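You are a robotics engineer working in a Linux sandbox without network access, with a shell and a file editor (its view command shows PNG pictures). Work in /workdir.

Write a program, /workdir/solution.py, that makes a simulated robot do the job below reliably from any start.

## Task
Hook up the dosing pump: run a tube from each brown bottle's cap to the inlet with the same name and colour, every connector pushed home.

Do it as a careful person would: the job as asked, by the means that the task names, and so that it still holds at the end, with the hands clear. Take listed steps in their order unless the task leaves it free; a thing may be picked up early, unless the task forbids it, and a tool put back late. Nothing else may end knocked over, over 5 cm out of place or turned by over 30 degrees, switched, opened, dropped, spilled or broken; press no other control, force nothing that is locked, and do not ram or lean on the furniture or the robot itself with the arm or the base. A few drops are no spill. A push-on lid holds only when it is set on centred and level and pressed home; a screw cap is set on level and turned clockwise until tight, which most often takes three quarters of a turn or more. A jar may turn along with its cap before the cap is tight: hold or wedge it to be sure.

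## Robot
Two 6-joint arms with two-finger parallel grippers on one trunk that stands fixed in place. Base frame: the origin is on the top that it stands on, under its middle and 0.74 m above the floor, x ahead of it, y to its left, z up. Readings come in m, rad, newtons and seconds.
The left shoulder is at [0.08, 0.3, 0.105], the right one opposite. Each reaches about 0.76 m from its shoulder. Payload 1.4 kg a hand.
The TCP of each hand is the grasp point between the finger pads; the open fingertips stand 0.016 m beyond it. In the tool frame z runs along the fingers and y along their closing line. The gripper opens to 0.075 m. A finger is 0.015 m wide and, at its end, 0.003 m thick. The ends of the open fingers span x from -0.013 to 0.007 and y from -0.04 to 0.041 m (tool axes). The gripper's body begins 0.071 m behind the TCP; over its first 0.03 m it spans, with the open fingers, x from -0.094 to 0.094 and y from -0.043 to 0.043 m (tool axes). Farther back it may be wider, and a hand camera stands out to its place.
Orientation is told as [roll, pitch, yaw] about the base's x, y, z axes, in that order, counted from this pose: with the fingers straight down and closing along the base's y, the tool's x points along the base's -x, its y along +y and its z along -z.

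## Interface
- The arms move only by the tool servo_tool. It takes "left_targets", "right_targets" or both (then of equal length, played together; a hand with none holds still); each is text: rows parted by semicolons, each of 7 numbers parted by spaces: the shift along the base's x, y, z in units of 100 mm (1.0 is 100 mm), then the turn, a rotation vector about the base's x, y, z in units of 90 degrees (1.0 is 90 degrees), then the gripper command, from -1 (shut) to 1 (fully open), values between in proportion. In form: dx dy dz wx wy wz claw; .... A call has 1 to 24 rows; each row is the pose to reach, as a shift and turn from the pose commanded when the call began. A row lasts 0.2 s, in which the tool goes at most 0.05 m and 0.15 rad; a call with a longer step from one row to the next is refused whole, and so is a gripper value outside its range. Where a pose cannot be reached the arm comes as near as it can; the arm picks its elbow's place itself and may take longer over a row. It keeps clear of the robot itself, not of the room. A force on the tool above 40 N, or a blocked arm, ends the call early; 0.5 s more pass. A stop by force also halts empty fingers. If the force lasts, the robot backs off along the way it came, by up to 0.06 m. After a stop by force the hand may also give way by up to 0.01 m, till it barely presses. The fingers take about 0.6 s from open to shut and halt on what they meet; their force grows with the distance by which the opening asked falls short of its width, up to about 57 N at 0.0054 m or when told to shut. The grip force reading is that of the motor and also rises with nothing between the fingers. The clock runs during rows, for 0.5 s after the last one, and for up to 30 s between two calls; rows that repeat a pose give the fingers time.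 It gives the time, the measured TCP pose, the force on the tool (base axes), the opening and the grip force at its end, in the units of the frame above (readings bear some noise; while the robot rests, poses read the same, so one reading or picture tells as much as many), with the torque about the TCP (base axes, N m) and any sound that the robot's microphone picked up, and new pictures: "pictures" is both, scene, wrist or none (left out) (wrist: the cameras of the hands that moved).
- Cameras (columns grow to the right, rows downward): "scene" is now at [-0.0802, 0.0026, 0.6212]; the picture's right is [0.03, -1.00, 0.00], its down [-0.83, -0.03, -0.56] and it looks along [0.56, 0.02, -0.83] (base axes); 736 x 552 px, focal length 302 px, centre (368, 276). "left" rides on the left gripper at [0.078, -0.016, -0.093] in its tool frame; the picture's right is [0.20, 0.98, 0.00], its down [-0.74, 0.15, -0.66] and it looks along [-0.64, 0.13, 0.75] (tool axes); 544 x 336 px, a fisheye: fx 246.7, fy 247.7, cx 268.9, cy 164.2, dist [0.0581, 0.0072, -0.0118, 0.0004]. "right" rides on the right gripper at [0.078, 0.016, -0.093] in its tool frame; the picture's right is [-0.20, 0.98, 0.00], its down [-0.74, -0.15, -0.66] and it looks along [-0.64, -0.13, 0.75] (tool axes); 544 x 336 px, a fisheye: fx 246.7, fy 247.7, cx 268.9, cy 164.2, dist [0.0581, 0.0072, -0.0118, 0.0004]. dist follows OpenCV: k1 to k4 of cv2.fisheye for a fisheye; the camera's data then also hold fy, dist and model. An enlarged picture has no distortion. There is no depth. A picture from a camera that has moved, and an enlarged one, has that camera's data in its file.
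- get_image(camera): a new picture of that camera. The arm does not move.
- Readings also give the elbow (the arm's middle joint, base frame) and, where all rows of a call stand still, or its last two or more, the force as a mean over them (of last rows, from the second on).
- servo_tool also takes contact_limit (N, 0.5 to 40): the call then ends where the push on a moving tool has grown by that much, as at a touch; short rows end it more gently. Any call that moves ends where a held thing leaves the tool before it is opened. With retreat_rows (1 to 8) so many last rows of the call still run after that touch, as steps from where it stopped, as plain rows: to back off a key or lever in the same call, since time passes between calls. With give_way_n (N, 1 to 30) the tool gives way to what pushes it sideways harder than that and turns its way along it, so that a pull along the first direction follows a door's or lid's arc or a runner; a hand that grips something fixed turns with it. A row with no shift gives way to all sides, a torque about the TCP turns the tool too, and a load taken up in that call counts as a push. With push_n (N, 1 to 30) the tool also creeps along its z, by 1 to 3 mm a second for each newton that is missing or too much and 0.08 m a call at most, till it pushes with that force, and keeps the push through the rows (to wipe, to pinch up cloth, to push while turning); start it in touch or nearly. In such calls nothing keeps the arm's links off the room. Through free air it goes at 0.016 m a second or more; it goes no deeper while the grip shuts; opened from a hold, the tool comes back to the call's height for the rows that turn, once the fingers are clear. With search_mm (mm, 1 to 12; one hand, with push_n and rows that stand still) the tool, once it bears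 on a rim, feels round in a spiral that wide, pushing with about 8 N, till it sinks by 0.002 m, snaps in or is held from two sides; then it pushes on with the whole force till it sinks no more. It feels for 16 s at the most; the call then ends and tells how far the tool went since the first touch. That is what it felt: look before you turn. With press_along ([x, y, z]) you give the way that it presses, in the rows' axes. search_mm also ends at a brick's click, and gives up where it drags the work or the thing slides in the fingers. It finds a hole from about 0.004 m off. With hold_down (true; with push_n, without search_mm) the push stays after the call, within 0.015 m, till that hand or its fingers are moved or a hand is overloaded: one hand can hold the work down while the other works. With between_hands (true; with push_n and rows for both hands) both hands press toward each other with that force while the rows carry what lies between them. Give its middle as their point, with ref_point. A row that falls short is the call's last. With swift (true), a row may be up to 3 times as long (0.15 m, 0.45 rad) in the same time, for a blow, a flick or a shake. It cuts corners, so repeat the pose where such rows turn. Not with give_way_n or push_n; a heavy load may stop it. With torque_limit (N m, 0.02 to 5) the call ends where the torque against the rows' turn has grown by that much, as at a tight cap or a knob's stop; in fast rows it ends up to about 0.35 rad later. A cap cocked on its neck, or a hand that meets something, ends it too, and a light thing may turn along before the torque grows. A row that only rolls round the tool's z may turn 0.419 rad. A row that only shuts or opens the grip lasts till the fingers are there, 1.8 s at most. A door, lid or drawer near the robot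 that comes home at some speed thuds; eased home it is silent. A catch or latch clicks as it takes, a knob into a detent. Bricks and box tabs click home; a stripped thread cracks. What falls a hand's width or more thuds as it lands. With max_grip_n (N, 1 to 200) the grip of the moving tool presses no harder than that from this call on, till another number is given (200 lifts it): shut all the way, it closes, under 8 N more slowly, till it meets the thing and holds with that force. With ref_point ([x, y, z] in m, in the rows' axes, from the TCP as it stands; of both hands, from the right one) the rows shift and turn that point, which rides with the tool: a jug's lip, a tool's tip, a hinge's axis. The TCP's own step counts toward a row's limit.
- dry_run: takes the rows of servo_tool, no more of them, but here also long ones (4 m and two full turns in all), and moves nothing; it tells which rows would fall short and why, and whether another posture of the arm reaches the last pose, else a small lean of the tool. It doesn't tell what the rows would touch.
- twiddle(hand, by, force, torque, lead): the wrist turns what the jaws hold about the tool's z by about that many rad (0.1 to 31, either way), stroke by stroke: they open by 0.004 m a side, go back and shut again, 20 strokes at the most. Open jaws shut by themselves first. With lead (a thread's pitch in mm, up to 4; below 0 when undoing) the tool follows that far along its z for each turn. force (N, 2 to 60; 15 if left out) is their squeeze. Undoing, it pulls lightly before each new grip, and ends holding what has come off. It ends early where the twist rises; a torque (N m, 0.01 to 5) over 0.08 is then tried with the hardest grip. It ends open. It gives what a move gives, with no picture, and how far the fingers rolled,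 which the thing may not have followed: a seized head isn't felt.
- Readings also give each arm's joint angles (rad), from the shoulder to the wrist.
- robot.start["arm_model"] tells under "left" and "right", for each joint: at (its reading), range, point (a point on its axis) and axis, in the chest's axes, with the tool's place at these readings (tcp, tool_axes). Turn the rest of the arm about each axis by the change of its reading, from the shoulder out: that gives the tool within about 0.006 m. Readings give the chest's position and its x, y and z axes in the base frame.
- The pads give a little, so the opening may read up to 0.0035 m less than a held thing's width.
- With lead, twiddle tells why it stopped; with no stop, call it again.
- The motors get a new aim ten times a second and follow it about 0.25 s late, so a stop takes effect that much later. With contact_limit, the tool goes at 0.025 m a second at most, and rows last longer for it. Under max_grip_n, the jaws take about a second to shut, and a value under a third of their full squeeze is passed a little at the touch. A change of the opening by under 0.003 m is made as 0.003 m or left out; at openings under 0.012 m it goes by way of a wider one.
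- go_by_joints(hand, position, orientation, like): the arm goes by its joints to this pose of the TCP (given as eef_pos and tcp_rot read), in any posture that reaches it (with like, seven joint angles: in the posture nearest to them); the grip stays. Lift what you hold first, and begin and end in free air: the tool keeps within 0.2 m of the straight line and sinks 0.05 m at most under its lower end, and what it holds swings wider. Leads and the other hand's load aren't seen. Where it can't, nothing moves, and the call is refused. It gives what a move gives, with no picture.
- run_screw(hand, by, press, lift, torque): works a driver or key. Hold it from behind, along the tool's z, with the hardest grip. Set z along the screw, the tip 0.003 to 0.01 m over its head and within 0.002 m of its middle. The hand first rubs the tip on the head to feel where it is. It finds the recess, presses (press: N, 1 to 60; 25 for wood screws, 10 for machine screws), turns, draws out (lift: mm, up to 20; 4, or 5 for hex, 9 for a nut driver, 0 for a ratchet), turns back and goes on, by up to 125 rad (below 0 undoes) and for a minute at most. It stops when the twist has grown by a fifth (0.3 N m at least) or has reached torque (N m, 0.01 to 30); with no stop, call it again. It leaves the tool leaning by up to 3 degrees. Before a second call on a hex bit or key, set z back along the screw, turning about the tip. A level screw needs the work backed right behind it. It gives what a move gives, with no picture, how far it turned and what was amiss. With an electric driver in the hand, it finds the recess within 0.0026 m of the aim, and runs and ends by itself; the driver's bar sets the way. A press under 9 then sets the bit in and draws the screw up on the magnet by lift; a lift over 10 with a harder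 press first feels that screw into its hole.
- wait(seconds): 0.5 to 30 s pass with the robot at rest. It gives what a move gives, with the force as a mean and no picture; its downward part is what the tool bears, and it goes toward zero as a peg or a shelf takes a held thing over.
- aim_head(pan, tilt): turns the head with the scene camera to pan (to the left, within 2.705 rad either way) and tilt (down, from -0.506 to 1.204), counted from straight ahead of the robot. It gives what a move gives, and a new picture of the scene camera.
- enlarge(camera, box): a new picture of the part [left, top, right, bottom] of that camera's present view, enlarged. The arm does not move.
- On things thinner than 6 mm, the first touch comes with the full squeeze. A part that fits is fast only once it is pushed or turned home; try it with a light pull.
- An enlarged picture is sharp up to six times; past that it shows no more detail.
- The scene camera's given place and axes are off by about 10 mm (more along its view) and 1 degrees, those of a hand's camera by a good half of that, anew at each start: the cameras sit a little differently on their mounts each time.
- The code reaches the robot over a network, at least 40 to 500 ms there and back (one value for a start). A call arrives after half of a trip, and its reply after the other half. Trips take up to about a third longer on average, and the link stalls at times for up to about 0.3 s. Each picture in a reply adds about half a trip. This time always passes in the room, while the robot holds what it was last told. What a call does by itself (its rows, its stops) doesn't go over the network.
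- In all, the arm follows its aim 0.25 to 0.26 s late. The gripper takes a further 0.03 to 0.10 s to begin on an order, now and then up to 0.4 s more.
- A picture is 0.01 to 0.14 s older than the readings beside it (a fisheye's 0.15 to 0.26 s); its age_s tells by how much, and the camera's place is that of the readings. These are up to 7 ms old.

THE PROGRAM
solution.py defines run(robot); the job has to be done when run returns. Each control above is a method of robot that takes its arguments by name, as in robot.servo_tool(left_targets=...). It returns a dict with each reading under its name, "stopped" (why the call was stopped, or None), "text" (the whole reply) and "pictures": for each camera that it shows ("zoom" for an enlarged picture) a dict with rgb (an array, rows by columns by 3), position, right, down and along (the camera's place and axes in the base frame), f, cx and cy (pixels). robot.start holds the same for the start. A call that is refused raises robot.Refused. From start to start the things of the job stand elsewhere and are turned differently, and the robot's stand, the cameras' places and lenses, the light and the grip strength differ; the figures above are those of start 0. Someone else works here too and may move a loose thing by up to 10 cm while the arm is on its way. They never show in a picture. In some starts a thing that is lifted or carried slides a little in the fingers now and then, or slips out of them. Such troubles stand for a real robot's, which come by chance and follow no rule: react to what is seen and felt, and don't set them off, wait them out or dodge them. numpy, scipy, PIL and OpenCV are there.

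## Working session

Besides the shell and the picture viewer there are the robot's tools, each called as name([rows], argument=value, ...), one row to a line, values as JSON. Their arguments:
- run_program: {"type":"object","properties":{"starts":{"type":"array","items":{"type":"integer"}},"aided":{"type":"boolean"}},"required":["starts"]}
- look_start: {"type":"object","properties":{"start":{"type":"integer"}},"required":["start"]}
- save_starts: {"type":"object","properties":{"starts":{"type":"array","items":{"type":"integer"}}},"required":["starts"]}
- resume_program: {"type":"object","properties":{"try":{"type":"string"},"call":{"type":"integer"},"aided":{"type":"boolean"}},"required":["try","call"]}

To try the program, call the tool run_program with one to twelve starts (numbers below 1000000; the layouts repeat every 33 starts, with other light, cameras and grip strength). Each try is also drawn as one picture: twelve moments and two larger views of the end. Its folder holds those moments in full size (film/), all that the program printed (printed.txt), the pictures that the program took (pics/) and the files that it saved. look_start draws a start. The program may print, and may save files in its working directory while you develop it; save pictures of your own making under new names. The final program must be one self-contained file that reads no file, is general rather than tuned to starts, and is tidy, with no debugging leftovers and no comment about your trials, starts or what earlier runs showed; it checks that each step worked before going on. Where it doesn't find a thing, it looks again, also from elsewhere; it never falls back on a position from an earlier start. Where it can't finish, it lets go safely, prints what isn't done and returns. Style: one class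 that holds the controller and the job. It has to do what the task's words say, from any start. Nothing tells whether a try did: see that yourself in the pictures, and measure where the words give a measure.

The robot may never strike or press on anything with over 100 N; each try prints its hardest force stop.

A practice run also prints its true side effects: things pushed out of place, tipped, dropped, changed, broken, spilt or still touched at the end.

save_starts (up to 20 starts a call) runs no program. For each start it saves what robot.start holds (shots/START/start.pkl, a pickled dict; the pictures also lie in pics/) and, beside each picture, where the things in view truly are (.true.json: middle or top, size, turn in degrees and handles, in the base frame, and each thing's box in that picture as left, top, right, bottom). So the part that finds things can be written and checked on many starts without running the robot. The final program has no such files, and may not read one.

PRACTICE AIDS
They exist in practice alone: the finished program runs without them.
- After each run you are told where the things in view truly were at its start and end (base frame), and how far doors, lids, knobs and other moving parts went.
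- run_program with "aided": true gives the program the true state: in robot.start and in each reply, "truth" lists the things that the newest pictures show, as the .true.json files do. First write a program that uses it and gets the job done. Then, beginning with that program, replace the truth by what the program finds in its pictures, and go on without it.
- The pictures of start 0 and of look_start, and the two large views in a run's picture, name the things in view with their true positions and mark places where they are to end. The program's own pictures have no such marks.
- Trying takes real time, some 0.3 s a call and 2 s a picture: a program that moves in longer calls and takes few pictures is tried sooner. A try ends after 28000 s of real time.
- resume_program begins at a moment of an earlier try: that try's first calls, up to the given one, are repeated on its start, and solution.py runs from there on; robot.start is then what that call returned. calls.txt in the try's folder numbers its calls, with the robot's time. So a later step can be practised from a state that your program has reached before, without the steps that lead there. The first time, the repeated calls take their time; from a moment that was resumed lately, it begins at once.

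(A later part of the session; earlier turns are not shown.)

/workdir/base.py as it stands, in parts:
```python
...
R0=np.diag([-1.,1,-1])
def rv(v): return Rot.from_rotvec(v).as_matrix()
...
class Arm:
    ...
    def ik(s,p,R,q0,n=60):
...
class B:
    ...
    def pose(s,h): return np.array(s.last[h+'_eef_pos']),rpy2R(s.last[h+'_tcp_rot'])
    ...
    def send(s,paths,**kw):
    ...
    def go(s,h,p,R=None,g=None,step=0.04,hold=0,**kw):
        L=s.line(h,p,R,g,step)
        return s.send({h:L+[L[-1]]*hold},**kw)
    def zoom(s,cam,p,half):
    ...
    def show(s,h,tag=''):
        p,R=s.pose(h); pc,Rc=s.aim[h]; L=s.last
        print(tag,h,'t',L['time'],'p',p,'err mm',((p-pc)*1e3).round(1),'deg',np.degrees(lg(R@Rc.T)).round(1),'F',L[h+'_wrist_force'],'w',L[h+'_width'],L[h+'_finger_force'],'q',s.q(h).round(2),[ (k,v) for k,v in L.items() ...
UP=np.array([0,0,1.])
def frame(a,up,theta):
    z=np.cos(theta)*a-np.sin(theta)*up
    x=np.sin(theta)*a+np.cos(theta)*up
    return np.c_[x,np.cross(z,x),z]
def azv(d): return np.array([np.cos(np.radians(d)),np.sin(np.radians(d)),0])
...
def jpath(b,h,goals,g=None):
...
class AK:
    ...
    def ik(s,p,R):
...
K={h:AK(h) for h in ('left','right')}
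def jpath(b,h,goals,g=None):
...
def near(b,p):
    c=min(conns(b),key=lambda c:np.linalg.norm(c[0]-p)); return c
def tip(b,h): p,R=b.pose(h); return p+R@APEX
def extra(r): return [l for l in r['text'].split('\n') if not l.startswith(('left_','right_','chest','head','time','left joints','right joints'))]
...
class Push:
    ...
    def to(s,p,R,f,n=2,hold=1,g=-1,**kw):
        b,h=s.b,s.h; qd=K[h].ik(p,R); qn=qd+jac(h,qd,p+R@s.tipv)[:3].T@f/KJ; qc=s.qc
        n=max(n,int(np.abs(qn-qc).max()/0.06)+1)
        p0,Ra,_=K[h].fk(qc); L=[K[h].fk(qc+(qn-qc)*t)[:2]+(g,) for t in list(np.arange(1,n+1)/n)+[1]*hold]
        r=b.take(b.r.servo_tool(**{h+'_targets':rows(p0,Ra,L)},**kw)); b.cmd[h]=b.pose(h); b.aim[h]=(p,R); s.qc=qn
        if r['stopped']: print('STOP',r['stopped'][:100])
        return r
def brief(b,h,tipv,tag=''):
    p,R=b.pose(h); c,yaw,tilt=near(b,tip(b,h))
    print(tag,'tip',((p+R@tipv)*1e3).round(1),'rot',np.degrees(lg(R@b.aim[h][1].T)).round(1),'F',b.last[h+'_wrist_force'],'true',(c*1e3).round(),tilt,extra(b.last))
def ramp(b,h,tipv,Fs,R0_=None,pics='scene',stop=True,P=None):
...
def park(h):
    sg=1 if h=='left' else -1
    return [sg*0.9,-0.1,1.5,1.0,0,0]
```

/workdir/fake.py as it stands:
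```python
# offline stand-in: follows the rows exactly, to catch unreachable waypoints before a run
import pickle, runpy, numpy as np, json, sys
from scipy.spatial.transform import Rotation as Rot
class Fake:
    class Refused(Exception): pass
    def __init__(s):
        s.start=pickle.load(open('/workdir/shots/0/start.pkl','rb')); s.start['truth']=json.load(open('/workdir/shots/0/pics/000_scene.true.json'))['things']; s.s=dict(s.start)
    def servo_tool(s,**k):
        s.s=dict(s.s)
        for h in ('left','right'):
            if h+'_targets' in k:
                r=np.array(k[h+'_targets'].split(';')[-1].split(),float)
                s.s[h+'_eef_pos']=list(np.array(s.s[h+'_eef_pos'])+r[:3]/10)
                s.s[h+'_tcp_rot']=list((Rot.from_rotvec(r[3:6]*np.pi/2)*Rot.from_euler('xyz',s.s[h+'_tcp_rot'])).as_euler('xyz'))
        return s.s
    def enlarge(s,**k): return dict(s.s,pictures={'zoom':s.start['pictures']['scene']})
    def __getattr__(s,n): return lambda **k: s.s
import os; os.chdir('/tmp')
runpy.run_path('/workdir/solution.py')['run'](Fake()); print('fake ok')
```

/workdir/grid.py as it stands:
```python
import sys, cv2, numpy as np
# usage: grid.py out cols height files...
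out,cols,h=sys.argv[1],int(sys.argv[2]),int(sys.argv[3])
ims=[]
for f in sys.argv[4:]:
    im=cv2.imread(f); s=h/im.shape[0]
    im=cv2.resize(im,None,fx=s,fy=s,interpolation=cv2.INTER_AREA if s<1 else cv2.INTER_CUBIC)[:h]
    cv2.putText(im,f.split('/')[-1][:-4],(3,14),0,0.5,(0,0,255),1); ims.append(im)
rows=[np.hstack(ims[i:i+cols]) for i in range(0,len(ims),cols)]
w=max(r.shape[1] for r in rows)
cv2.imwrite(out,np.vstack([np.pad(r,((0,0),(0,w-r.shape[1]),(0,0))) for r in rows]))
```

resume_program(try="runs/029_start0", call=8, aided=true)

```text
start 0: the program ran to its end; ended at 29 s after 20 calls; force stops 0; side effects: feed tube a is still touched; picture: runs/030_start0/film.png
truly, at the start (base frame, m): feed tube middle [0.398, 0.099, 0.003]; tube connector middle [0.41, -0.148, 0.006], turned 3.0 degrees; tube connector middle [0.387, 0.345, 0.006], turned -177.0 degrees; feed tube middle [0.255, -0.028, 0.004]; tube connector middle [0.269, -0.275, 0.006], turned 2.0 degrees; tube connector middle [0.227, 0.217, 0.006], turned -170.0 degrees; feed tube middle [0.317, 0.08, 0.003]; tube connector middle [0.321, -0.167, 0.006], turned 1.0 degrees; tube connector middle [0.312, 0.327, 0.006], turned -179.0 degrees; feed tube middle [0.251, 0.049, 0.003]; tube connector middle [0.232, -0.197, 0.006], turned -5.0 degrees; tube connector middle [0.271, 0.295, 0.006], turned 176.0 degrees; catch bottle middle [0.3, -0.383, 0.046], turned 90.0 degrees; catch bottle middle [0.3, -0.467, 0.046], turned 90.0 degrees; marine feed bottle middle [0.175, 0.295, 0.055], turned 90.0 degrees; black divider middle [0.395, 0.525, 0.03], turned 90.0 degrees
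truly, at the end (base frame, m): feed tube middle [0.398, 0.099, 0.003]; tube connector middle [0.41, -0.148, 0.006], turned 3.0 degrees; tube connector middle [0.387, 0.345, 0.006], turned -177.0 degrees; feed tube middle [0.29, -0.125, 0.074]; tube connector middle [0.342, -0.319, 0.042], turned -4.0 degrees; tube connector middle [0.314, -0.062, 0.01], turned -84.0 degrees; feed tube middle [0.317, 0.08, 0.003]; tube connector middle [0.321, -0.167, 0.006], turned 1.0 degrees; tube connector middle [0.312, 0.327, 0.006], turned -179.0 degrees; feed tube middle [0.252, 0.049, 0.003]; tube connector middle [0.232, -0.197, 0.006], turned -5.0 degrees; tube connector middle [0.271, 0.295, 0.006], turned 176.0 degrees; catch bottle middle [0.3, -0.383, 0.046], turned 90.0 degrees; catch bottle middle [0.3, -0.467, 0.046], turned 90.0 degrees; thumb nut middle [0.185, -0.385, 0.033], turned 90.0 degrees; citrus feed bottle middle [0.175, -0.195, 0.055], turned 90.0 degrees
[0.34, -0.25, 0.2] [((410, -148, 6), 3.0, 90), ((387, 345, 6), -177.0, 90), ((336, -254, 183), 0.0, 57), ((235, 154, 6), -161.0, 89), ((321, -167, 6), 1.0, 90), ((312, 327, 6), -179.0, 90), ((232, -197, 6), -5.0, 90), ((271, 295, 6), 176.0, 90)]
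[0.36, -0.2, 0.32] [((410, -148, 6), 3.0, 90), ((387, 345, 6), -177.0, 90), ((365, -204, 305), 12.0, 58), ((244, 119, 9), -140.0, 67), ((321, -167, 6), 1.0, 90), ((312, 327, 6), -179.0, 90), ((232, -197, 6), -5.0, 90), ((271, 295, 6), 176.0, 90)]
[0.38, -0.15, 0.42] [((410, -148, 6), 3.0, 90), ((387, 345, 6), -177.0, 90), ((391, -145, 416), 35.0, 77), ((252, 29, 15), -26.0, 40), ((321, -167, 6), 1.0, 90), ((312, 327, 6), -179.0, 90), ((232, -197, 6), -5.0, 90), ((271, 295, 6), 176.0, 90)]
[0.38, -0.15, 0.52] [((410, -148, 6), 3.0, 90), ((387, 345, 6), -177.0, 90), ((390, -144, 519), 73.0, 99), ((402, -167, 73), -24.0, 21), ((321, -167, 6), 1.0, 90), ((312, 327, 6), -179.0, 90), ((232, -197, 6), -5.0, 90), ((271, 295, 6), 176.0, 90)]
[0.38, -0.1, 0.6] [((410, -148, 6), 3.0, 90), ((387, 345, 6), -177.0, 90), ((385, -95, 602), 126.0, 117), ((325, 34, 143), -10.0, 17), ((321, -167, 6), 1.0, 90), ((312, 327, 6), -179.0, 90), ((232, -197, 6), -5.0, 90), ((271, 295, 6), 176.0, 90)]
[0.38, -0.15, 0.52] [((410, -148, 6), 3.0, 90), ((387, 345, 6), -177.0, 90), ((388, -140, 530), 79.0, 100), ((333, -149, 78), -22.0, 10), ((321, -167, 6), 1.0, 90), ((312, 327, 6), -179.0, 90), ((232, -197, 6), -5.0, 90), ((271, 295, 6), 176.0, 90)]
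[0.38, -0.15, 0.42] [((410, -148, 6), 3.0, 90), ((387, 345, 6), -177.0, 90), ((388, -149, 408), 34.0, 77), ((321, -60, 16), -30.0, 34), ((321, -167, 6), 1.0, 90), ((312, 327, 6), -179.0, 90), ((232, -197, 6), -5.0, 90), ((271, 295, 6), 176.0, 90)]
[0.36, -0.2, 0.32] [((410, -148, 6), 3.0, 90), ((387, 345, 6), -177.0, 90), ((363, -200, 306), 13.0, 60), ((314, -62, 10), -83.0, 69), ((321, -167, 6), 1.0, 90), ((312, 327, 6), -179.0, 90), ((232, -197, 6), -5.0, 90), ((271, 295, 6), 176.0, 90)]
[0.34, -0.25, 0.2] [((410, -148, 6), 3.0, 90), ((387, 345, 6), -177.0, 90), ((338, -253, 191), -1.0, 56), ((314, -62, 10), -83.0, 69), ((321, -167, 6), 1.0, 90), ((312, 327, 6), -179.0, 90), ((232, -197, 6), -5.0, 90), ((271, 295, 6), 176.0, 90)]
e [((410, -148, 6), 3.0, 90), ((387, 345, 6), -177.0, 90), ((342, -319, 42), -4.0, 90), ((314, -62, 10), -84.0, 70), ((321, -167, 6), 1.0, 90), ((312, 327, 6), -179.0, 90), ((232, -197, 6), -5.0, 90), ((271, 295, 6), 176.0, 90)]
```

```bash
cd /workdir && python3 grid.py v/a.png 4 380 $(ls runs/030_start0/pics/*scene.png | sed -n '1,5p;7,8p;10p')
```

```text
(no output)
```

View /workdir/v/a.png

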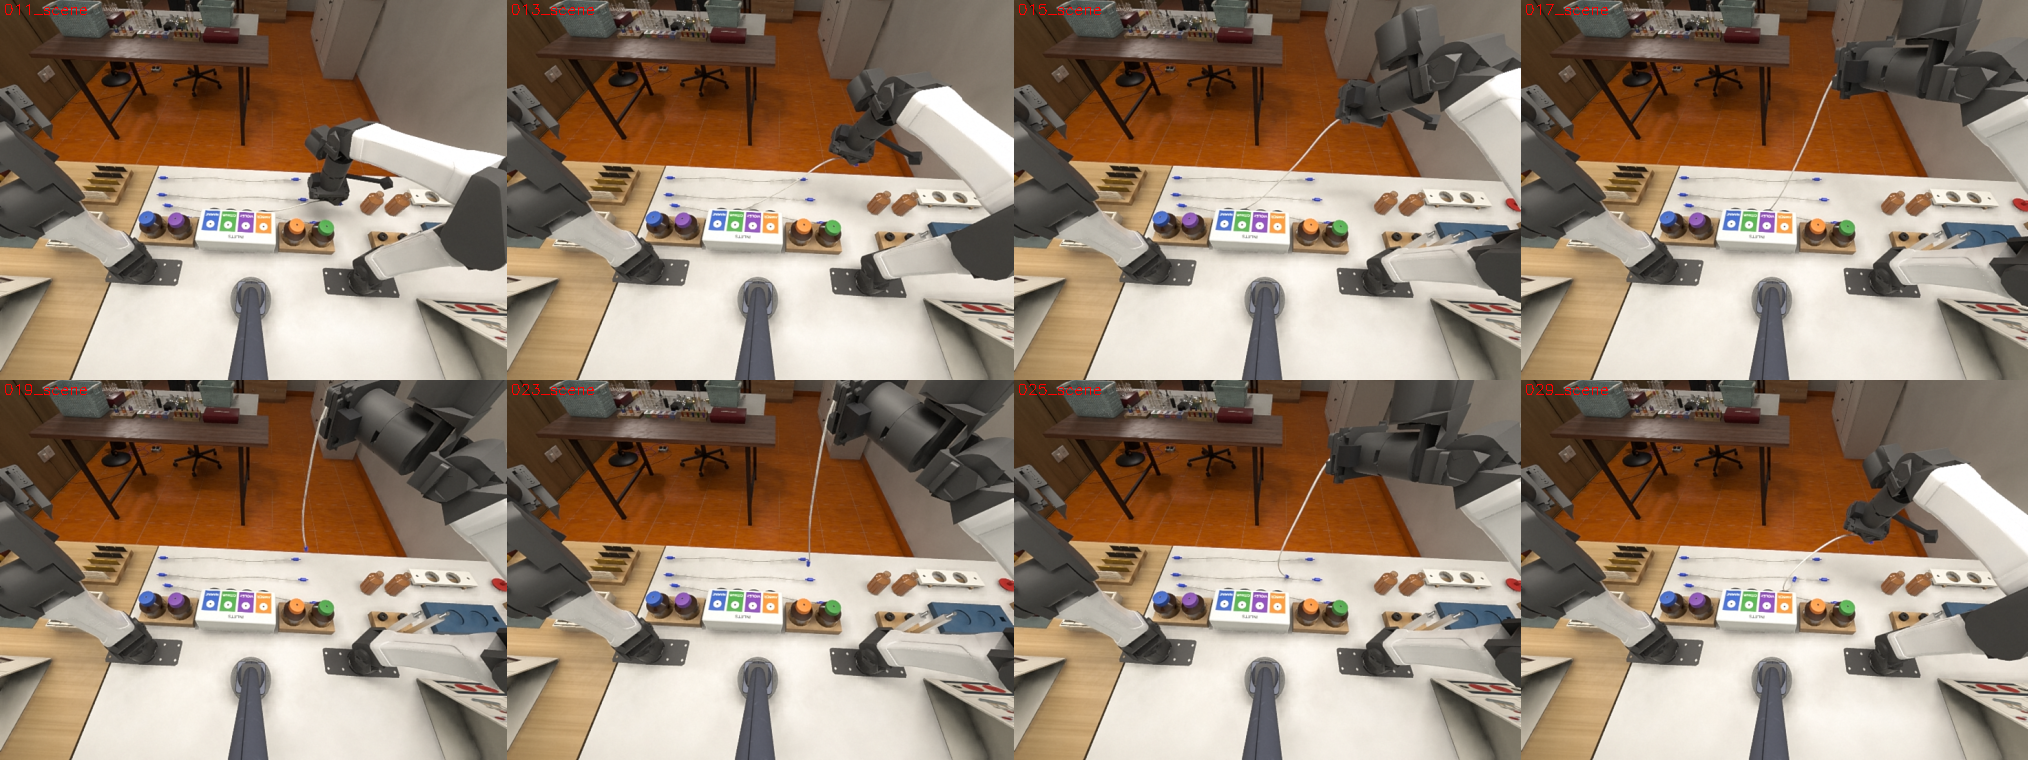

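```bash
cd /workdir && sed -n 1,16p runs/028_start0/calls.txt | tr '\n' ';' && cat > e14.py <<'E'
TH=np.radians(62)
def pivot(b,h,y,o,yo,lean=0.45):
    a=np.array([np.sin(TH),0,np.cos(TH)]); tipv=np.array([-0.0019,0,0.0109])+a*0.021
    z=lambda: b.zoom(h,b.pose(h)[0]+b.pose(h)[1]@[0.0,0,0.012],45)
    b.send({h:jpath(b,h,[([0.35,y,0.07],R0)]),o:jpath(b,o,[([0.37,yo,0.08],R0)])},pictures='both'); z()
    b.go(h,[0.295,y,0.05],R0); b.go(h,[0.29,y,0.0],R0,step=0.01,contact_limit=4,pictures='both'); brief(b,h,tipv,'touch')
    z0=b.pose(h)[0][2]+0.011
    b.go(h,[0.28,y,z0+0.004],R0); b.go(h,[0.255,y,z0],R0)
    b.go(h,[0.215,y,z0],R0,step=0.01,contact_limit=3,pictures='both'); brief(b,h,tipv,'wall')
    p=b.pose(h)[0]
    b.go(h,p,max_grip_n=1,hold=2); b.show(h)
    P=Push(b,h,tipv); fv=np.array([0.007,0,0.016])
    for F,psi,up in ((3,0,0.001),(5,0,0.002),(5,0.15,0.003),(5,0.3,0.003),(5,lean,0.003)):
        R=rv([0,psi,0])@R0; pn,Rn=b.pose(h); t=pn+Rn@fv; t[1:]=(p+R0@fv+UP*up)[1:]
        P.to(t-R@fv,R,np.array([-F,0,0]),pictures='scene',hold=2); brief(b,h,tipv,'%s pull %d'%(psi,F))
    P.to(t-R@fv,R,np.array([-2,0,0]),hold=3,max_grip_n=200)
    P.to(p+[0.04,0,0.03],R0,np.zeros(3),pictures='both'); brief(b,h,tipv,'off'); z()
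    b.go(h,[0.34,y,0.06],R0)
def run(robot):
    b=B(robot)
    pivot(b,'left',0.255,'right',-0.02)
    pivot(b,'right',-0.155,'left',0.12)
E
cat base.py e14.py > solution.py; python3 fake.py | tail -1
```

```text
1 3.8 s servo_tool;2 4.1 s enlarge;3 6.5 s servo_tool;4 8.3 s servo_tool;5 8.4 s enlarge;6 8.6 s enlarge;7 10.8 s servo_tool;8 12.7 s servo_tool;9 12.8 s enlarge;10 14.5 s servo_tool;11 17.5 s servo_tool;12 18.8 s servo_tool;13 19.1 s enlarge;14 20.2 s servo_tool;15 22.2 s servo_tool;16 23.2 s servo_tool;fake ok
```

resume_program(try="runs/028_start0", call=12, aided=true)

```text
start 0: the program ran to its end; ended at 68 s after 34 calls; force stops 0; side effects: feed tube a is still touched; feed tube b is still touched; feed tube is still touched; picture: runs/031_start0/film.png
truly, at the start (base frame, m): feed tube middle [0.398, 0.099, 0.003]; tube connector middle [0.41, -0.148, 0.006], turned 3.0 degrees; tube connector middle [0.387, 0.345, 0.006], turned -177.0 degrees; feed tube middle [0.255, -0.028, 0.004]; tube connector middle [0.269, -0.275, 0.006], turned 2.0 degrees; tube connector middle [0.227, 0.217, 0.006], turned -170.0 degrees; feed tube middle [0.317, 0.08, 0.003]; tube connector middle [0.321, -0.167, 0.006], turned 1.0 degrees; tube connector middle [0.312, 0.327, 0.006], turned -179.0 degrees; feed tube middle [0.251, 0.049, 0.003]; tube connector middle [0.232, -0.197, 0.006], turned -5.0 degrees; tube connector middle [0.271, 0.295, 0.006], turned 176.0 degrees; catch bottle middle [0.3, -0.383, 0.046], turned 90.0 degrees; catch bottle middle [0.3, -0.467, 0.046], turned 90.0 degrees; marine feed bottle middle [0.175, 0.295, 0.055], turned 90.0 degrees; black divider middle [0.395, 0.525, 0.03], turned 90.0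 degrees
truly, at the end (base frame, m): feed tube middle [0.435, -0.007, 0.067]; tube connector middle [0.341, -0.15, 0.04], turned -70.0 degrees; tube connector middle [0.376, 0.129, 0.059], turned -68.0 degrees; feed tube middle [0.255, -0.028, 0.004]; tube connector middle [0.269, -0.275, 0.006], turned 2.0 degrees; tube connector middle [0.227, 0.217, 0.006], turned -170.0 degrees; feed tube middle [0.317, 0.08, 0.003]; tube connector middle [0.321, -0.167, 0.006], turned 1.0 degrees; tube connector middle [0.312, 0.327, 0.006], turned -179.0 degrees; feed tube middle [0.249, 0.049, 0.003]; tube connector middle [0.232, -0.197, 0.006], turned -5.0 degrees; tube connector middle [0.265, 0.295, 0.006], turned 173.0 degrees; amber feed bottle middle [0.175, -0.115, 0.055], turned 90.0 degrees; citrus feed bottle middle [0.175, -0.195, 0.055], turned 90.0 degrees; dosing pump middle [0.184, 0.049, 0.039], turned 90.0 degrees; violet feed bottle middle [0.175, 0.215, 0.055], turned 90.0 degrees
, -0.6, -0.1] true [233. 260.  19.] 59 ["stopped in row 5 (left hand): the force on the tool changed by as much as was asked; the commanded pose now lies on the row's line, as far along as the tool got"]
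 left t 29.3 p [0.2361 0.2536 0.0359] err mm [0.1 0.3 0.2] deg [0.  0.  0.1] F [-0.8, -0.8, -1.0] w 0.011 6.1 q [ 0.21 -0.18  2.34  0.92  1.58  0.22] []
0 pull 3 tip [216.9 252.9  17.2] rot [ 0.1  0.7 -0.1] F [2.7, 0.8, -0.2] true [232. 260.  21.] 55 []
0 pull 5 tip [205.  253.7  20.6] rot [ 0.1  2.9 -0.1] F [5.9, -0.7, 0.3] true [227. 261.  21.] 28 []
0.15 pull 5 tip [203.8 254.2  20.1] rot [ 0.5 -0.5 -0.1] F [4.9, 0.5, -1.5] true [227. 261.  20.] 29 []
0.3 pull 5 tip [202.8 254.7  19.9] rot [ 0.7 -0.3 -0.2] F [4.3, -0.2, -2.0] true [227. 261.  18.] 31 []
0.45 pull 5 tip [201.9 255.   20.8] rot [ 1.  -0.3 -0.6] F [2.8, 0.1, -1.4] true [227. 261.  17.] 31 []
off tip [257.3 252.7  47. ] rot [-0.2  1.1 -0.2] F [1.6, -1.1, 0.6] true [279. 258.  48.] 7 []
STOPPED stopped in row 4 (right hand): the force on the tool changed by as much as was asked; the 
touch tip [ 276.5 -156.     4.2] rot [ 0.5 -0.9  0.4] F [-0.3, -0.1, 0.0] true [ 288. -156.    9.] 64 ["stopped in row 4 (right hand): the force on the tool changed by as much as was asked; the commanded pose now lies on the row's line, as far along as the tool got"]
STOPPED stopped in row 5 (right hand): the force on the tool changed by as much as was asked; the 
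wall tip [ 223.1 -152.6   18. ] rot [ 0.5 -2.7 -0.1] F [-0.5, -0.8, -0.9] true [ 233. -152.   23.] 62 ["stopped in row 5 (right hand): the force on the tool changed by as much as was asked; the commanded pose now lies on the row's line, as far along as the tool got"]
 right t 54.4 p [ 0.2383 -0.1522  0.0393] err mm [-0.4  0.6 -0.2] deg [-0.1  0.1  0.1] F [-1.1, 0.0, -0.2] w 0.011 5.8 q [0.6  0.   2.16 0.94 1.59 0.6 ] []
0 pull 3 tip [ 219.1 -153.1   21. ] rot [ 0.1  0.6 -0.1] F [1.1, -1.0, -0.3] true [ 233. -152.   24.] 57 []
0 pull 5 tip [ 206.8 -154.5   25.2] rot [-0.1  3.4  0. ] F [4.1, 0.0, 0.2] true [ 228. -153.   23.] 32 []
0.15 pull 5 tip [ 205.6 -154.2   25.4] rot [-0.5 -0.2 -0.2] F [4.0, -0.8, 0.7] true [ 228. -153.   21.] 33 []
0.3 pull 5 tip [ 204.5 -154.4   27.3] rot [-0.7 -0.1  0.1] F [3.7, -0.3, 1.1] true [ 228. -153.   19.] 33 []
0.45 pull 5 tip [ 203.7 -154.5   29.1] rot [-0.5 -0.2  0.2] F [4.1, 0.0, 0.5] true [ 228. -153.   17.] 34 []
off tip [ 261.  -153.1   48.3] rot [ 0.2  1.7 -0. ] F [0.5, 0.6, -0.5] true [ 283. -152.   46.] 11 []
```

```bash
cd /workdir && tail -2 runs/031_start0/calls.txt && cat > e15.py <<'E'
T2=np.radians(9); A2=np.array([np.sin(T2),0,np.cos(T2)]); CEN=np.array([-0.001,0,0.012]); TIPV=CEN+A2*0.018
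def plug(b,h,S,az):
    R=frame(-UP,azv(az),T2); at=lambda p:np.array(p)-R@TIPV
    b.send({h:jpath(b,h,[(at(S+[0.10,0,0.04]),frame(-UP,azv(az),T2+0.1))])},pictures='scene')
    b.go(h,at(S+[0.03,0,0.03]),R,pictures='both')
    for dz in (0.034,0.024,0.021):
        c,yaw,tilt=near(b,tip(b,h))
        b.go(h,b.cmd[h][0]+S+UP*dz-c,R,pictures='both')
        c,yaw,tilt=near(b,tip(b,h)); print(' off mm',(c-S)*1e3,yaw,tilt,b.q(h),extra(b.last))
        b.zoom(h,b.pose(h)[0]+b.pose(h)[1]@TIPV-UP*(dz-0.02),50)
    c=near(b,tip(b,h))[0]; b.go(h,b.cmd[h][0]+S+UP*0.016-c,R,pictures='scene'); brief(b,h,TIPV,'touch')
    r=b.go(h,b.cmd[h][0],R,hold=4,push_n=8,search_mm=3,press_along=[0,0,-1],pictures='scene'); brief(b,h,TIPV,'search')
    p0=b.pose(h)[0]
    b.zoom(h,b.pose(h)[0]+b.pose(h)[1]@TIPV,50)
    ok=ramp(b,h,TIPV,(6,12,17,20,23,26,10,0),R)
    b.zoom(h,b.pose(h)[0]+b.pose(h)[1]@TIPV,50)
    b.go(h,b.cmd[h][0],g=0.030/0.0375-1,hold=3,pictures='scene'); brief(b,h,TIPV,'open')
    b.zoom(h,b.pose(h)[0]+b.pose(h)[1]@TIPV,50)
    q=K[h].ik(*b.pose(h)); p,R=b.pose(h)
    b.go(h,p+[0.0,0,0.02],R,pictures='both')
    q=K[h].ik(*b.pose(h))
    b.send({h:jpath(b,h,[[q[0],q[1]-0.1,q[2]-0.2,q[3]-0.1,q[4],q[5]]])},pictures='both')
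    b.send({h:jpath(b,h,[[q[0],q[1]-0.1,q[2]-0.6,q[3]-0.1,0,0]])},pictures='scene')
    b.send({h:jpath(b,h,[park(h)])},pictures='scene')
def run(robot):
    b=B(robot)
    b.send({'right':jpath(b,'right',[([0.36,0.03,0.12],frame(-UP,azv(-170),T2))]),'left':jpath(b,'left',[([0.36,0.28,0.12],frame(-UP,azv(190),T2))])})
    plug(b,'left',np.array([0.175,0.295,0.104]),195)
    plug(b,'right',np.array([0.1768,0.124,0.078]),-170)
    b.zoom('scene',[0.175,0.22,0.15],130)
E
cat base.py e15.py > solution.py
```

```text
45 66.7 s enlarge
46 67.8 s servo_tool
```

resume_program(try="runs/031_start0", call=46, aided=true)

```text
start 0: the program crashed; ended at 112 s after 25 calls; force stops 0; side effects: feed tube a is still touched; feed tube is still touched; picture: runs/032_start0/film.png
truly, at the start (base frame, m): feed tube middle [0.398, 0.099, 0.003]; tube connector middle [0.41, -0.148, 0.006], turned 3.0 degrees; tube connector middle [0.387, 0.345, 0.006], turned -177.0 degrees; feed tube middle [0.255, -0.028, 0.004]; tube connector middle [0.269, -0.275, 0.006], turned 2.0 degrees; tube connector middle [0.227, 0.217, 0.006], turned -170.0 degrees; feed tube middle [0.317, 0.08, 0.003]; tube connector middle [0.321, -0.167, 0.006], turned 1.0 degrees; tube connector middle [0.312, 0.327, 0.006], turned -179.0 degrees; feed tube middle [0.251, 0.049, 0.003]; tube connector middle [0.232, -0.197, 0.006], turned -5.0 degrees; tube connector middle [0.271, 0.295, 0.006], turned 176.0 degrees; catch bottle middle [0.3, -0.383, 0.046], turned 90.0 degrees; catch bottle middle [0.3, -0.467, 0.046], turned 90.0 degrees; marine feed bottle middle [0.175, 0.295, 0.055], turned 90.0 degrees; black divider middle [0.395, 0.525, 0.03], turned 90.0 degrees
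truly, at the end (base frame, m): feed tube middle [0.32, 0.185, 0.143]; tube connector middle [0.369, 0.028, 0.099], turned -59.0 degrees; tube connector middle [0.175, 0.295, 0.113], turned -53.0 degrees; feed tube middle [0.255, -0.028, 0.004]; tube connector middle [0.227, 0.217, 0.006], turned -170.0 degrees; feed tube middle [0.317, 0.08, 0.003]; tube connector middle [0.321, -0.167, 0.006], turned 1.0 degrees; tube connector middle [0.312, 0.327, 0.006], turned -179.0 degrees; feed tube middle [0.249, 0.049, 0.003]; tube connector middle [0.232, -0.197, 0.006], turned -5.0 degrees; tube connector middle [0.265, 0.295, 0.006], turned 173.0 degrees; dosing pump middle [0.184, 0.049, 0.039], turned 90.0 degrees; scent card middle [0.275, 0.525, 0.033], turned 90.0 degrees; yellow divider middle [0.305, 0.525, 0.03], turned 90.0 degrees; yellow divider middle [0.335, 0.525, 0.03], turned 90.0 degrees; black divider middle [0.365, 0.525, 0.03], turned 90.0 degrees
 off mm [ 0.  1. 33.] -53.0 4 [ 0.051 -0.583  2.079  1.499  1.618  0.305] []
 off mm [-3.  0. 23.] -53.0 3 [ 0.056 -0.599  2.128  1.471  1.618  0.309] []
 off mm [ 0.  0. 20.] -53.0 4 [ 0.054 -0.6    2.14   1.45   1.618  0.312] []
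touch tip [170.5 288.1 113.6] rot [-0.2  0.1 -0. ] F [0.1, 1.1, 2.4] true [175. 294. 121.] 3 []
search tip [170.5 288.8 108.4] rot [-0.2 -0.7  0.5] F [-2.5, 0.6, 10.8] true [174. 294. 117.] 4 ['the left tool went since the first touch: [-0.0002, 0.0001, -0.0029]']
F6 tip [168.4 289.6 108.5] rot [-0.2  0.1 -0.1] F [0.6, -1.1, 7.1] true [174. 294. 117.] 4 []
F12 tip [169.3 288.3 108.1] rot [-0.2  0.1 -0.3] F [0.4, 0.1, 12.0] true [174. 294. 117.] 4 []
F17 tip [169.4 288.  107.6] rot [-0.   0.1 -0.2] F [0.9, 0.5, 14.5] true [174. 294. 117.] 4 []
F20 tip [169.7 288.8 104.1] rot [0.2 0.2 0.1] F [0.1, 0.0, 17.4] true [175. 294. 113.] 4 ['heard: snap']
F10 tip [170.  289.1 105.3] rot [ 0.1 -0.3  0.1] F [0.7, 0.2, 10.4] true [175. 295. 113.] 4 []
F0 tip [171.3 289.8 106. ] rot [ 0.  -0.1  0. ] F [-0.3, -1.1, -0.4] true [175. 295. 113.] 3 []
open tip [174.9 289.8 106.1] rot [ 0.3 -0.7  0. ] F [-0.3, 0.3, 0.0] true [175. 295. 113.] 2 []
Traceback (most recent call last):
  File "solution.py", line 306, in run
    plug(b,'right',np.array([0.1768,0.124,0.078]),-170)
    ~~~~^^^^^^^^^^^^^^^^^^^^^^^^^^^^^^^^^^^^^^^^^^^^^^^
  File "solution.py", line 281, in plug
    b.send({h:jpath(b,h,[(at(S+[0.10,0,0.04]),frame(-UP,azv(az),T2+0.1))])},pictures='scene')
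              ~~~~~^^^^^^^^^^^^^^^^^^^^^^^^^^^^^^^^^^^^^^^^^^^^^^^^^^^^^^^
  File "solution.py", line 166, in jpath
    q=K[h].ik(np.array(G[0]),G[1]) if len(G)==2 else np.array(G,float); assert K[h].margin(q)>0,(h,G,q)
                                                                               ^^^^^^^^^^^^^^^^
AssertionError: ('right', (array([0.274 , 0.1235, 0.1477]), array([[-0.9524, -0.1736,  0.2504],
       [-0.1679,  0.9848,  0.0442],
       [-0.2543,  0.    , -0.9671]])), array([ 1.1025,     nan,     nan,     nan, -0.2049,  0.9119]))
```

```bash
cd /workdir && tail -2 runs/032_start0/calls.txt && sed -i 's/at(S+\[0.10,0,0.04\])/at(S+[0.07,-0.04,0.03])/; s/at(S+\[0.03,0,0.03\])/at(S+[0.02,-0.01,0.025])/; /^    plug(b,.left/d; /b.send({.right.:jpath(b,.right.,\[(\[0.36,0.03/d' e15.py && cat base.py e15.py > solution.py; tail -5 e15.py
```

```text
70 109.2 s servo_tool
71 112.0 s servo_tool
    b.send({h:jpath(b,h,[park(h)])},pictures='scene')
def run(robot):
    b=B(robot)
    plug(b,'right',np.array([0.1768,0.124,0.078]),-170)
    b.zoom('scene',[0.175,0.22,0.15],130)
```

resume_program(try="runs/032_start0", call=71, aided=true)

```text
start 0: the program ran to its end; ended at 161 s after 28 calls; force stops 0; side effects: none; picture: runs/033_start0/film.png
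truly, at the start (base frame, m): feed tube middle [0.398, 0.099, 0.003]; tube connector middle [0.41, -0.148, 0.006], turned 3.0 degrees; tube connector middle [0.387, 0.345, 0.006], turned -177.0 degrees; feed tube middle [0.255, -0.028, 0.004]; tube connector middle [0.269, -0.275, 0.006], turned 2.0 degrees; tube connector middle [0.227, 0.217, 0.006], turned -170.0 degrees; feed tube middle [0.317, 0.08, 0.003]; tube connector middle [0.321, -0.167, 0.006], turned 1.0 degrees; tube connector middle [0.312, 0.327, 0.006], turned -179.0 degrees; feed tube middle [0.251, 0.049, 0.003]; tube connector middle [0.232, -0.197, 0.006], turned -5.0 degrees; tube connector middle [0.271, 0.295, 0.006], turned 176.0 degrees; catch bottle middle [0.3, -0.383, 0.046], turned 90.0 degrees; catch bottle middle [0.3, -0.467, 0.046], turned 90.0 degrees; marine feed bottle middle [0.175, 0.295, 0.055], turned 90.0 degrees; black divider middle [0.395, 0.525, 0.03], turned 90.0 degrees
truly, at the end (base frame, m): feed tube middle [0.254, 0.22, 0.073]; tube connector middle [0.22, 0.083, 0.087], turned -108.0 degrees; tube connector middle [0.175, 0.295, 0.113], turned -53.0 degrees; feed tube middle [0.255, -0.028, 0.004]; tube connector middle [0.269, -0.275, 0.006], turned 2.0 degrees; tube connector middle [0.227, 0.217, 0.006], turned -170.0 degrees; feed tube middle [0.317, 0.08, 0.003]; tube connector middle [0.321, -0.167, 0.006], turned 1.0 degrees; tube connector middle [0.312, 0.327, 0.006], turned -179.0 degrees; feed tube middle [0.249, 0.049, 0.003]; tube connector middle [0.232, -0.197, 0.006], turned -5.0 degrees; tube connector middle [0.265, 0.295, 0.006], turned 173.0 degrees; scent card middle [0.275, 0.525, 0.033], turned 90.0 degrees; yellow divider middle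 [0.305, 0.525, 0.03], turned 90.0 degrees; yellow divider middle [0.335, 0.525, 0.03], turned 90.0 degrees; black divider middle [0.365, 0.525, 0.03], turned 90.0 degrees
 off mm [ 25.2 -14.   34. ] -60.0 1 [1.23  0.688 0.82  1.532 1.733 1.051] ['right hand out of reach, approached as far as the arm can: row 1 (row 1: joint 4 at its end (1 is at the shoulder); short by 0.03 m and 0.035 rad)']
 off mm [-1.8 -2.  20. ] -60.0 1 [1.285 0.73  0.805 1.534 1.71  1.103] []
 off mm [-1.8 -1.  20. ] -60.0 1 [1.286 0.73  0.806 1.532 1.71  1.103] ['right hand out of reach, approached as far as the arm can: row 1 (row 1: joint 4 at its end (1 is at the shoulder); short by 0.005 m and 0.017 rad)']
touch tip [171.8 126.2  94.8] rot [ 0.6 -0.1  0. ] F [-0.4, 0.1, 1.5] true [176. 125.  97.] 1 []
search tip [172.4 126.6  92.3] rot [ 1.5  0.  -0.3] F [-0.2, 1.1, 10.7] true [176. 125.  95.] 2 ['the right tool went since the first touch: [0.0, 0.0, 0.0]']
F6 tip [171.8 132.9  92.8] rot [ 2.1  0.2 -0.2] F [-1.6, -2.9, 2.3] true [177. 130.  95.] 2 []
F12 tip [170.8 131.1  92.1] rot [1.1 0.3 0.2] F [-0.3, -2.9, 7.9] true [177. 130.  95.] 2 ['right hand out of reach, approached as far as the arm can: row 4 (row 4: joint 4 at its end (1 is at the shoulder); short by 0.006 m and 0.052 rad)']
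F17 tip [170.7 131.2  92.1] rot [1.3 0.3 0.2] F [0.7, 0.6, 10.8] true [177. 130.  95.] 2 ['right hand out of reach, approached as far as the arm can: row 1 (row 1: joint 4 at its end (1 is at the shoulder); short by 0.006 m and 0.052 rad)']
F20 tip [171.8 130.3  90.7] rot [0.8 0.  0.4] F [-0.6, -2.3, 18.4] true [177. 130.  95.] 2 []
F23 tip [171.8 130.1  90.3] rot [0.9 0.1 0.5] F [-0.2, 1.2, 19.6] true [177. 130.  95.] 2 ['right hand out of reach, approached as far as the arm can: row 1 (row 1: joint 4 at its end (1 is at the shoulder); short by 0.007 m and 0.052 rad)']
F26 tip [170.8 130.1  89.1] rot [0.3 0.1 0.5] F [-0.4, -2.2, 24.7] true [177. 130.  95.] 1 []
F10 tip [170.9 129.8  89.6] rot [0.3 0.1 0.5] F [0.0, -0.1, 22.4] true [177. 130.  95.] 1 ['right hand out of reach, approached as far as the arm can: row 2 (row 2: joint 4 at its end (1 is at the shoulder); short by 0.018 m and 0.017 rad)']
F0 tip [171.7 131.4  92.8] rot [ 3.4 -0.9 -0.5] F [1.3, 1.0, 6.2] true [176. 129.  95.] 3 []
open tip [170.4 129.7  90.2] rot [-0.7  0.3 -0. ] F [0.2, -0.1, 0.5] true [220.  83.  87.] 123 []
```

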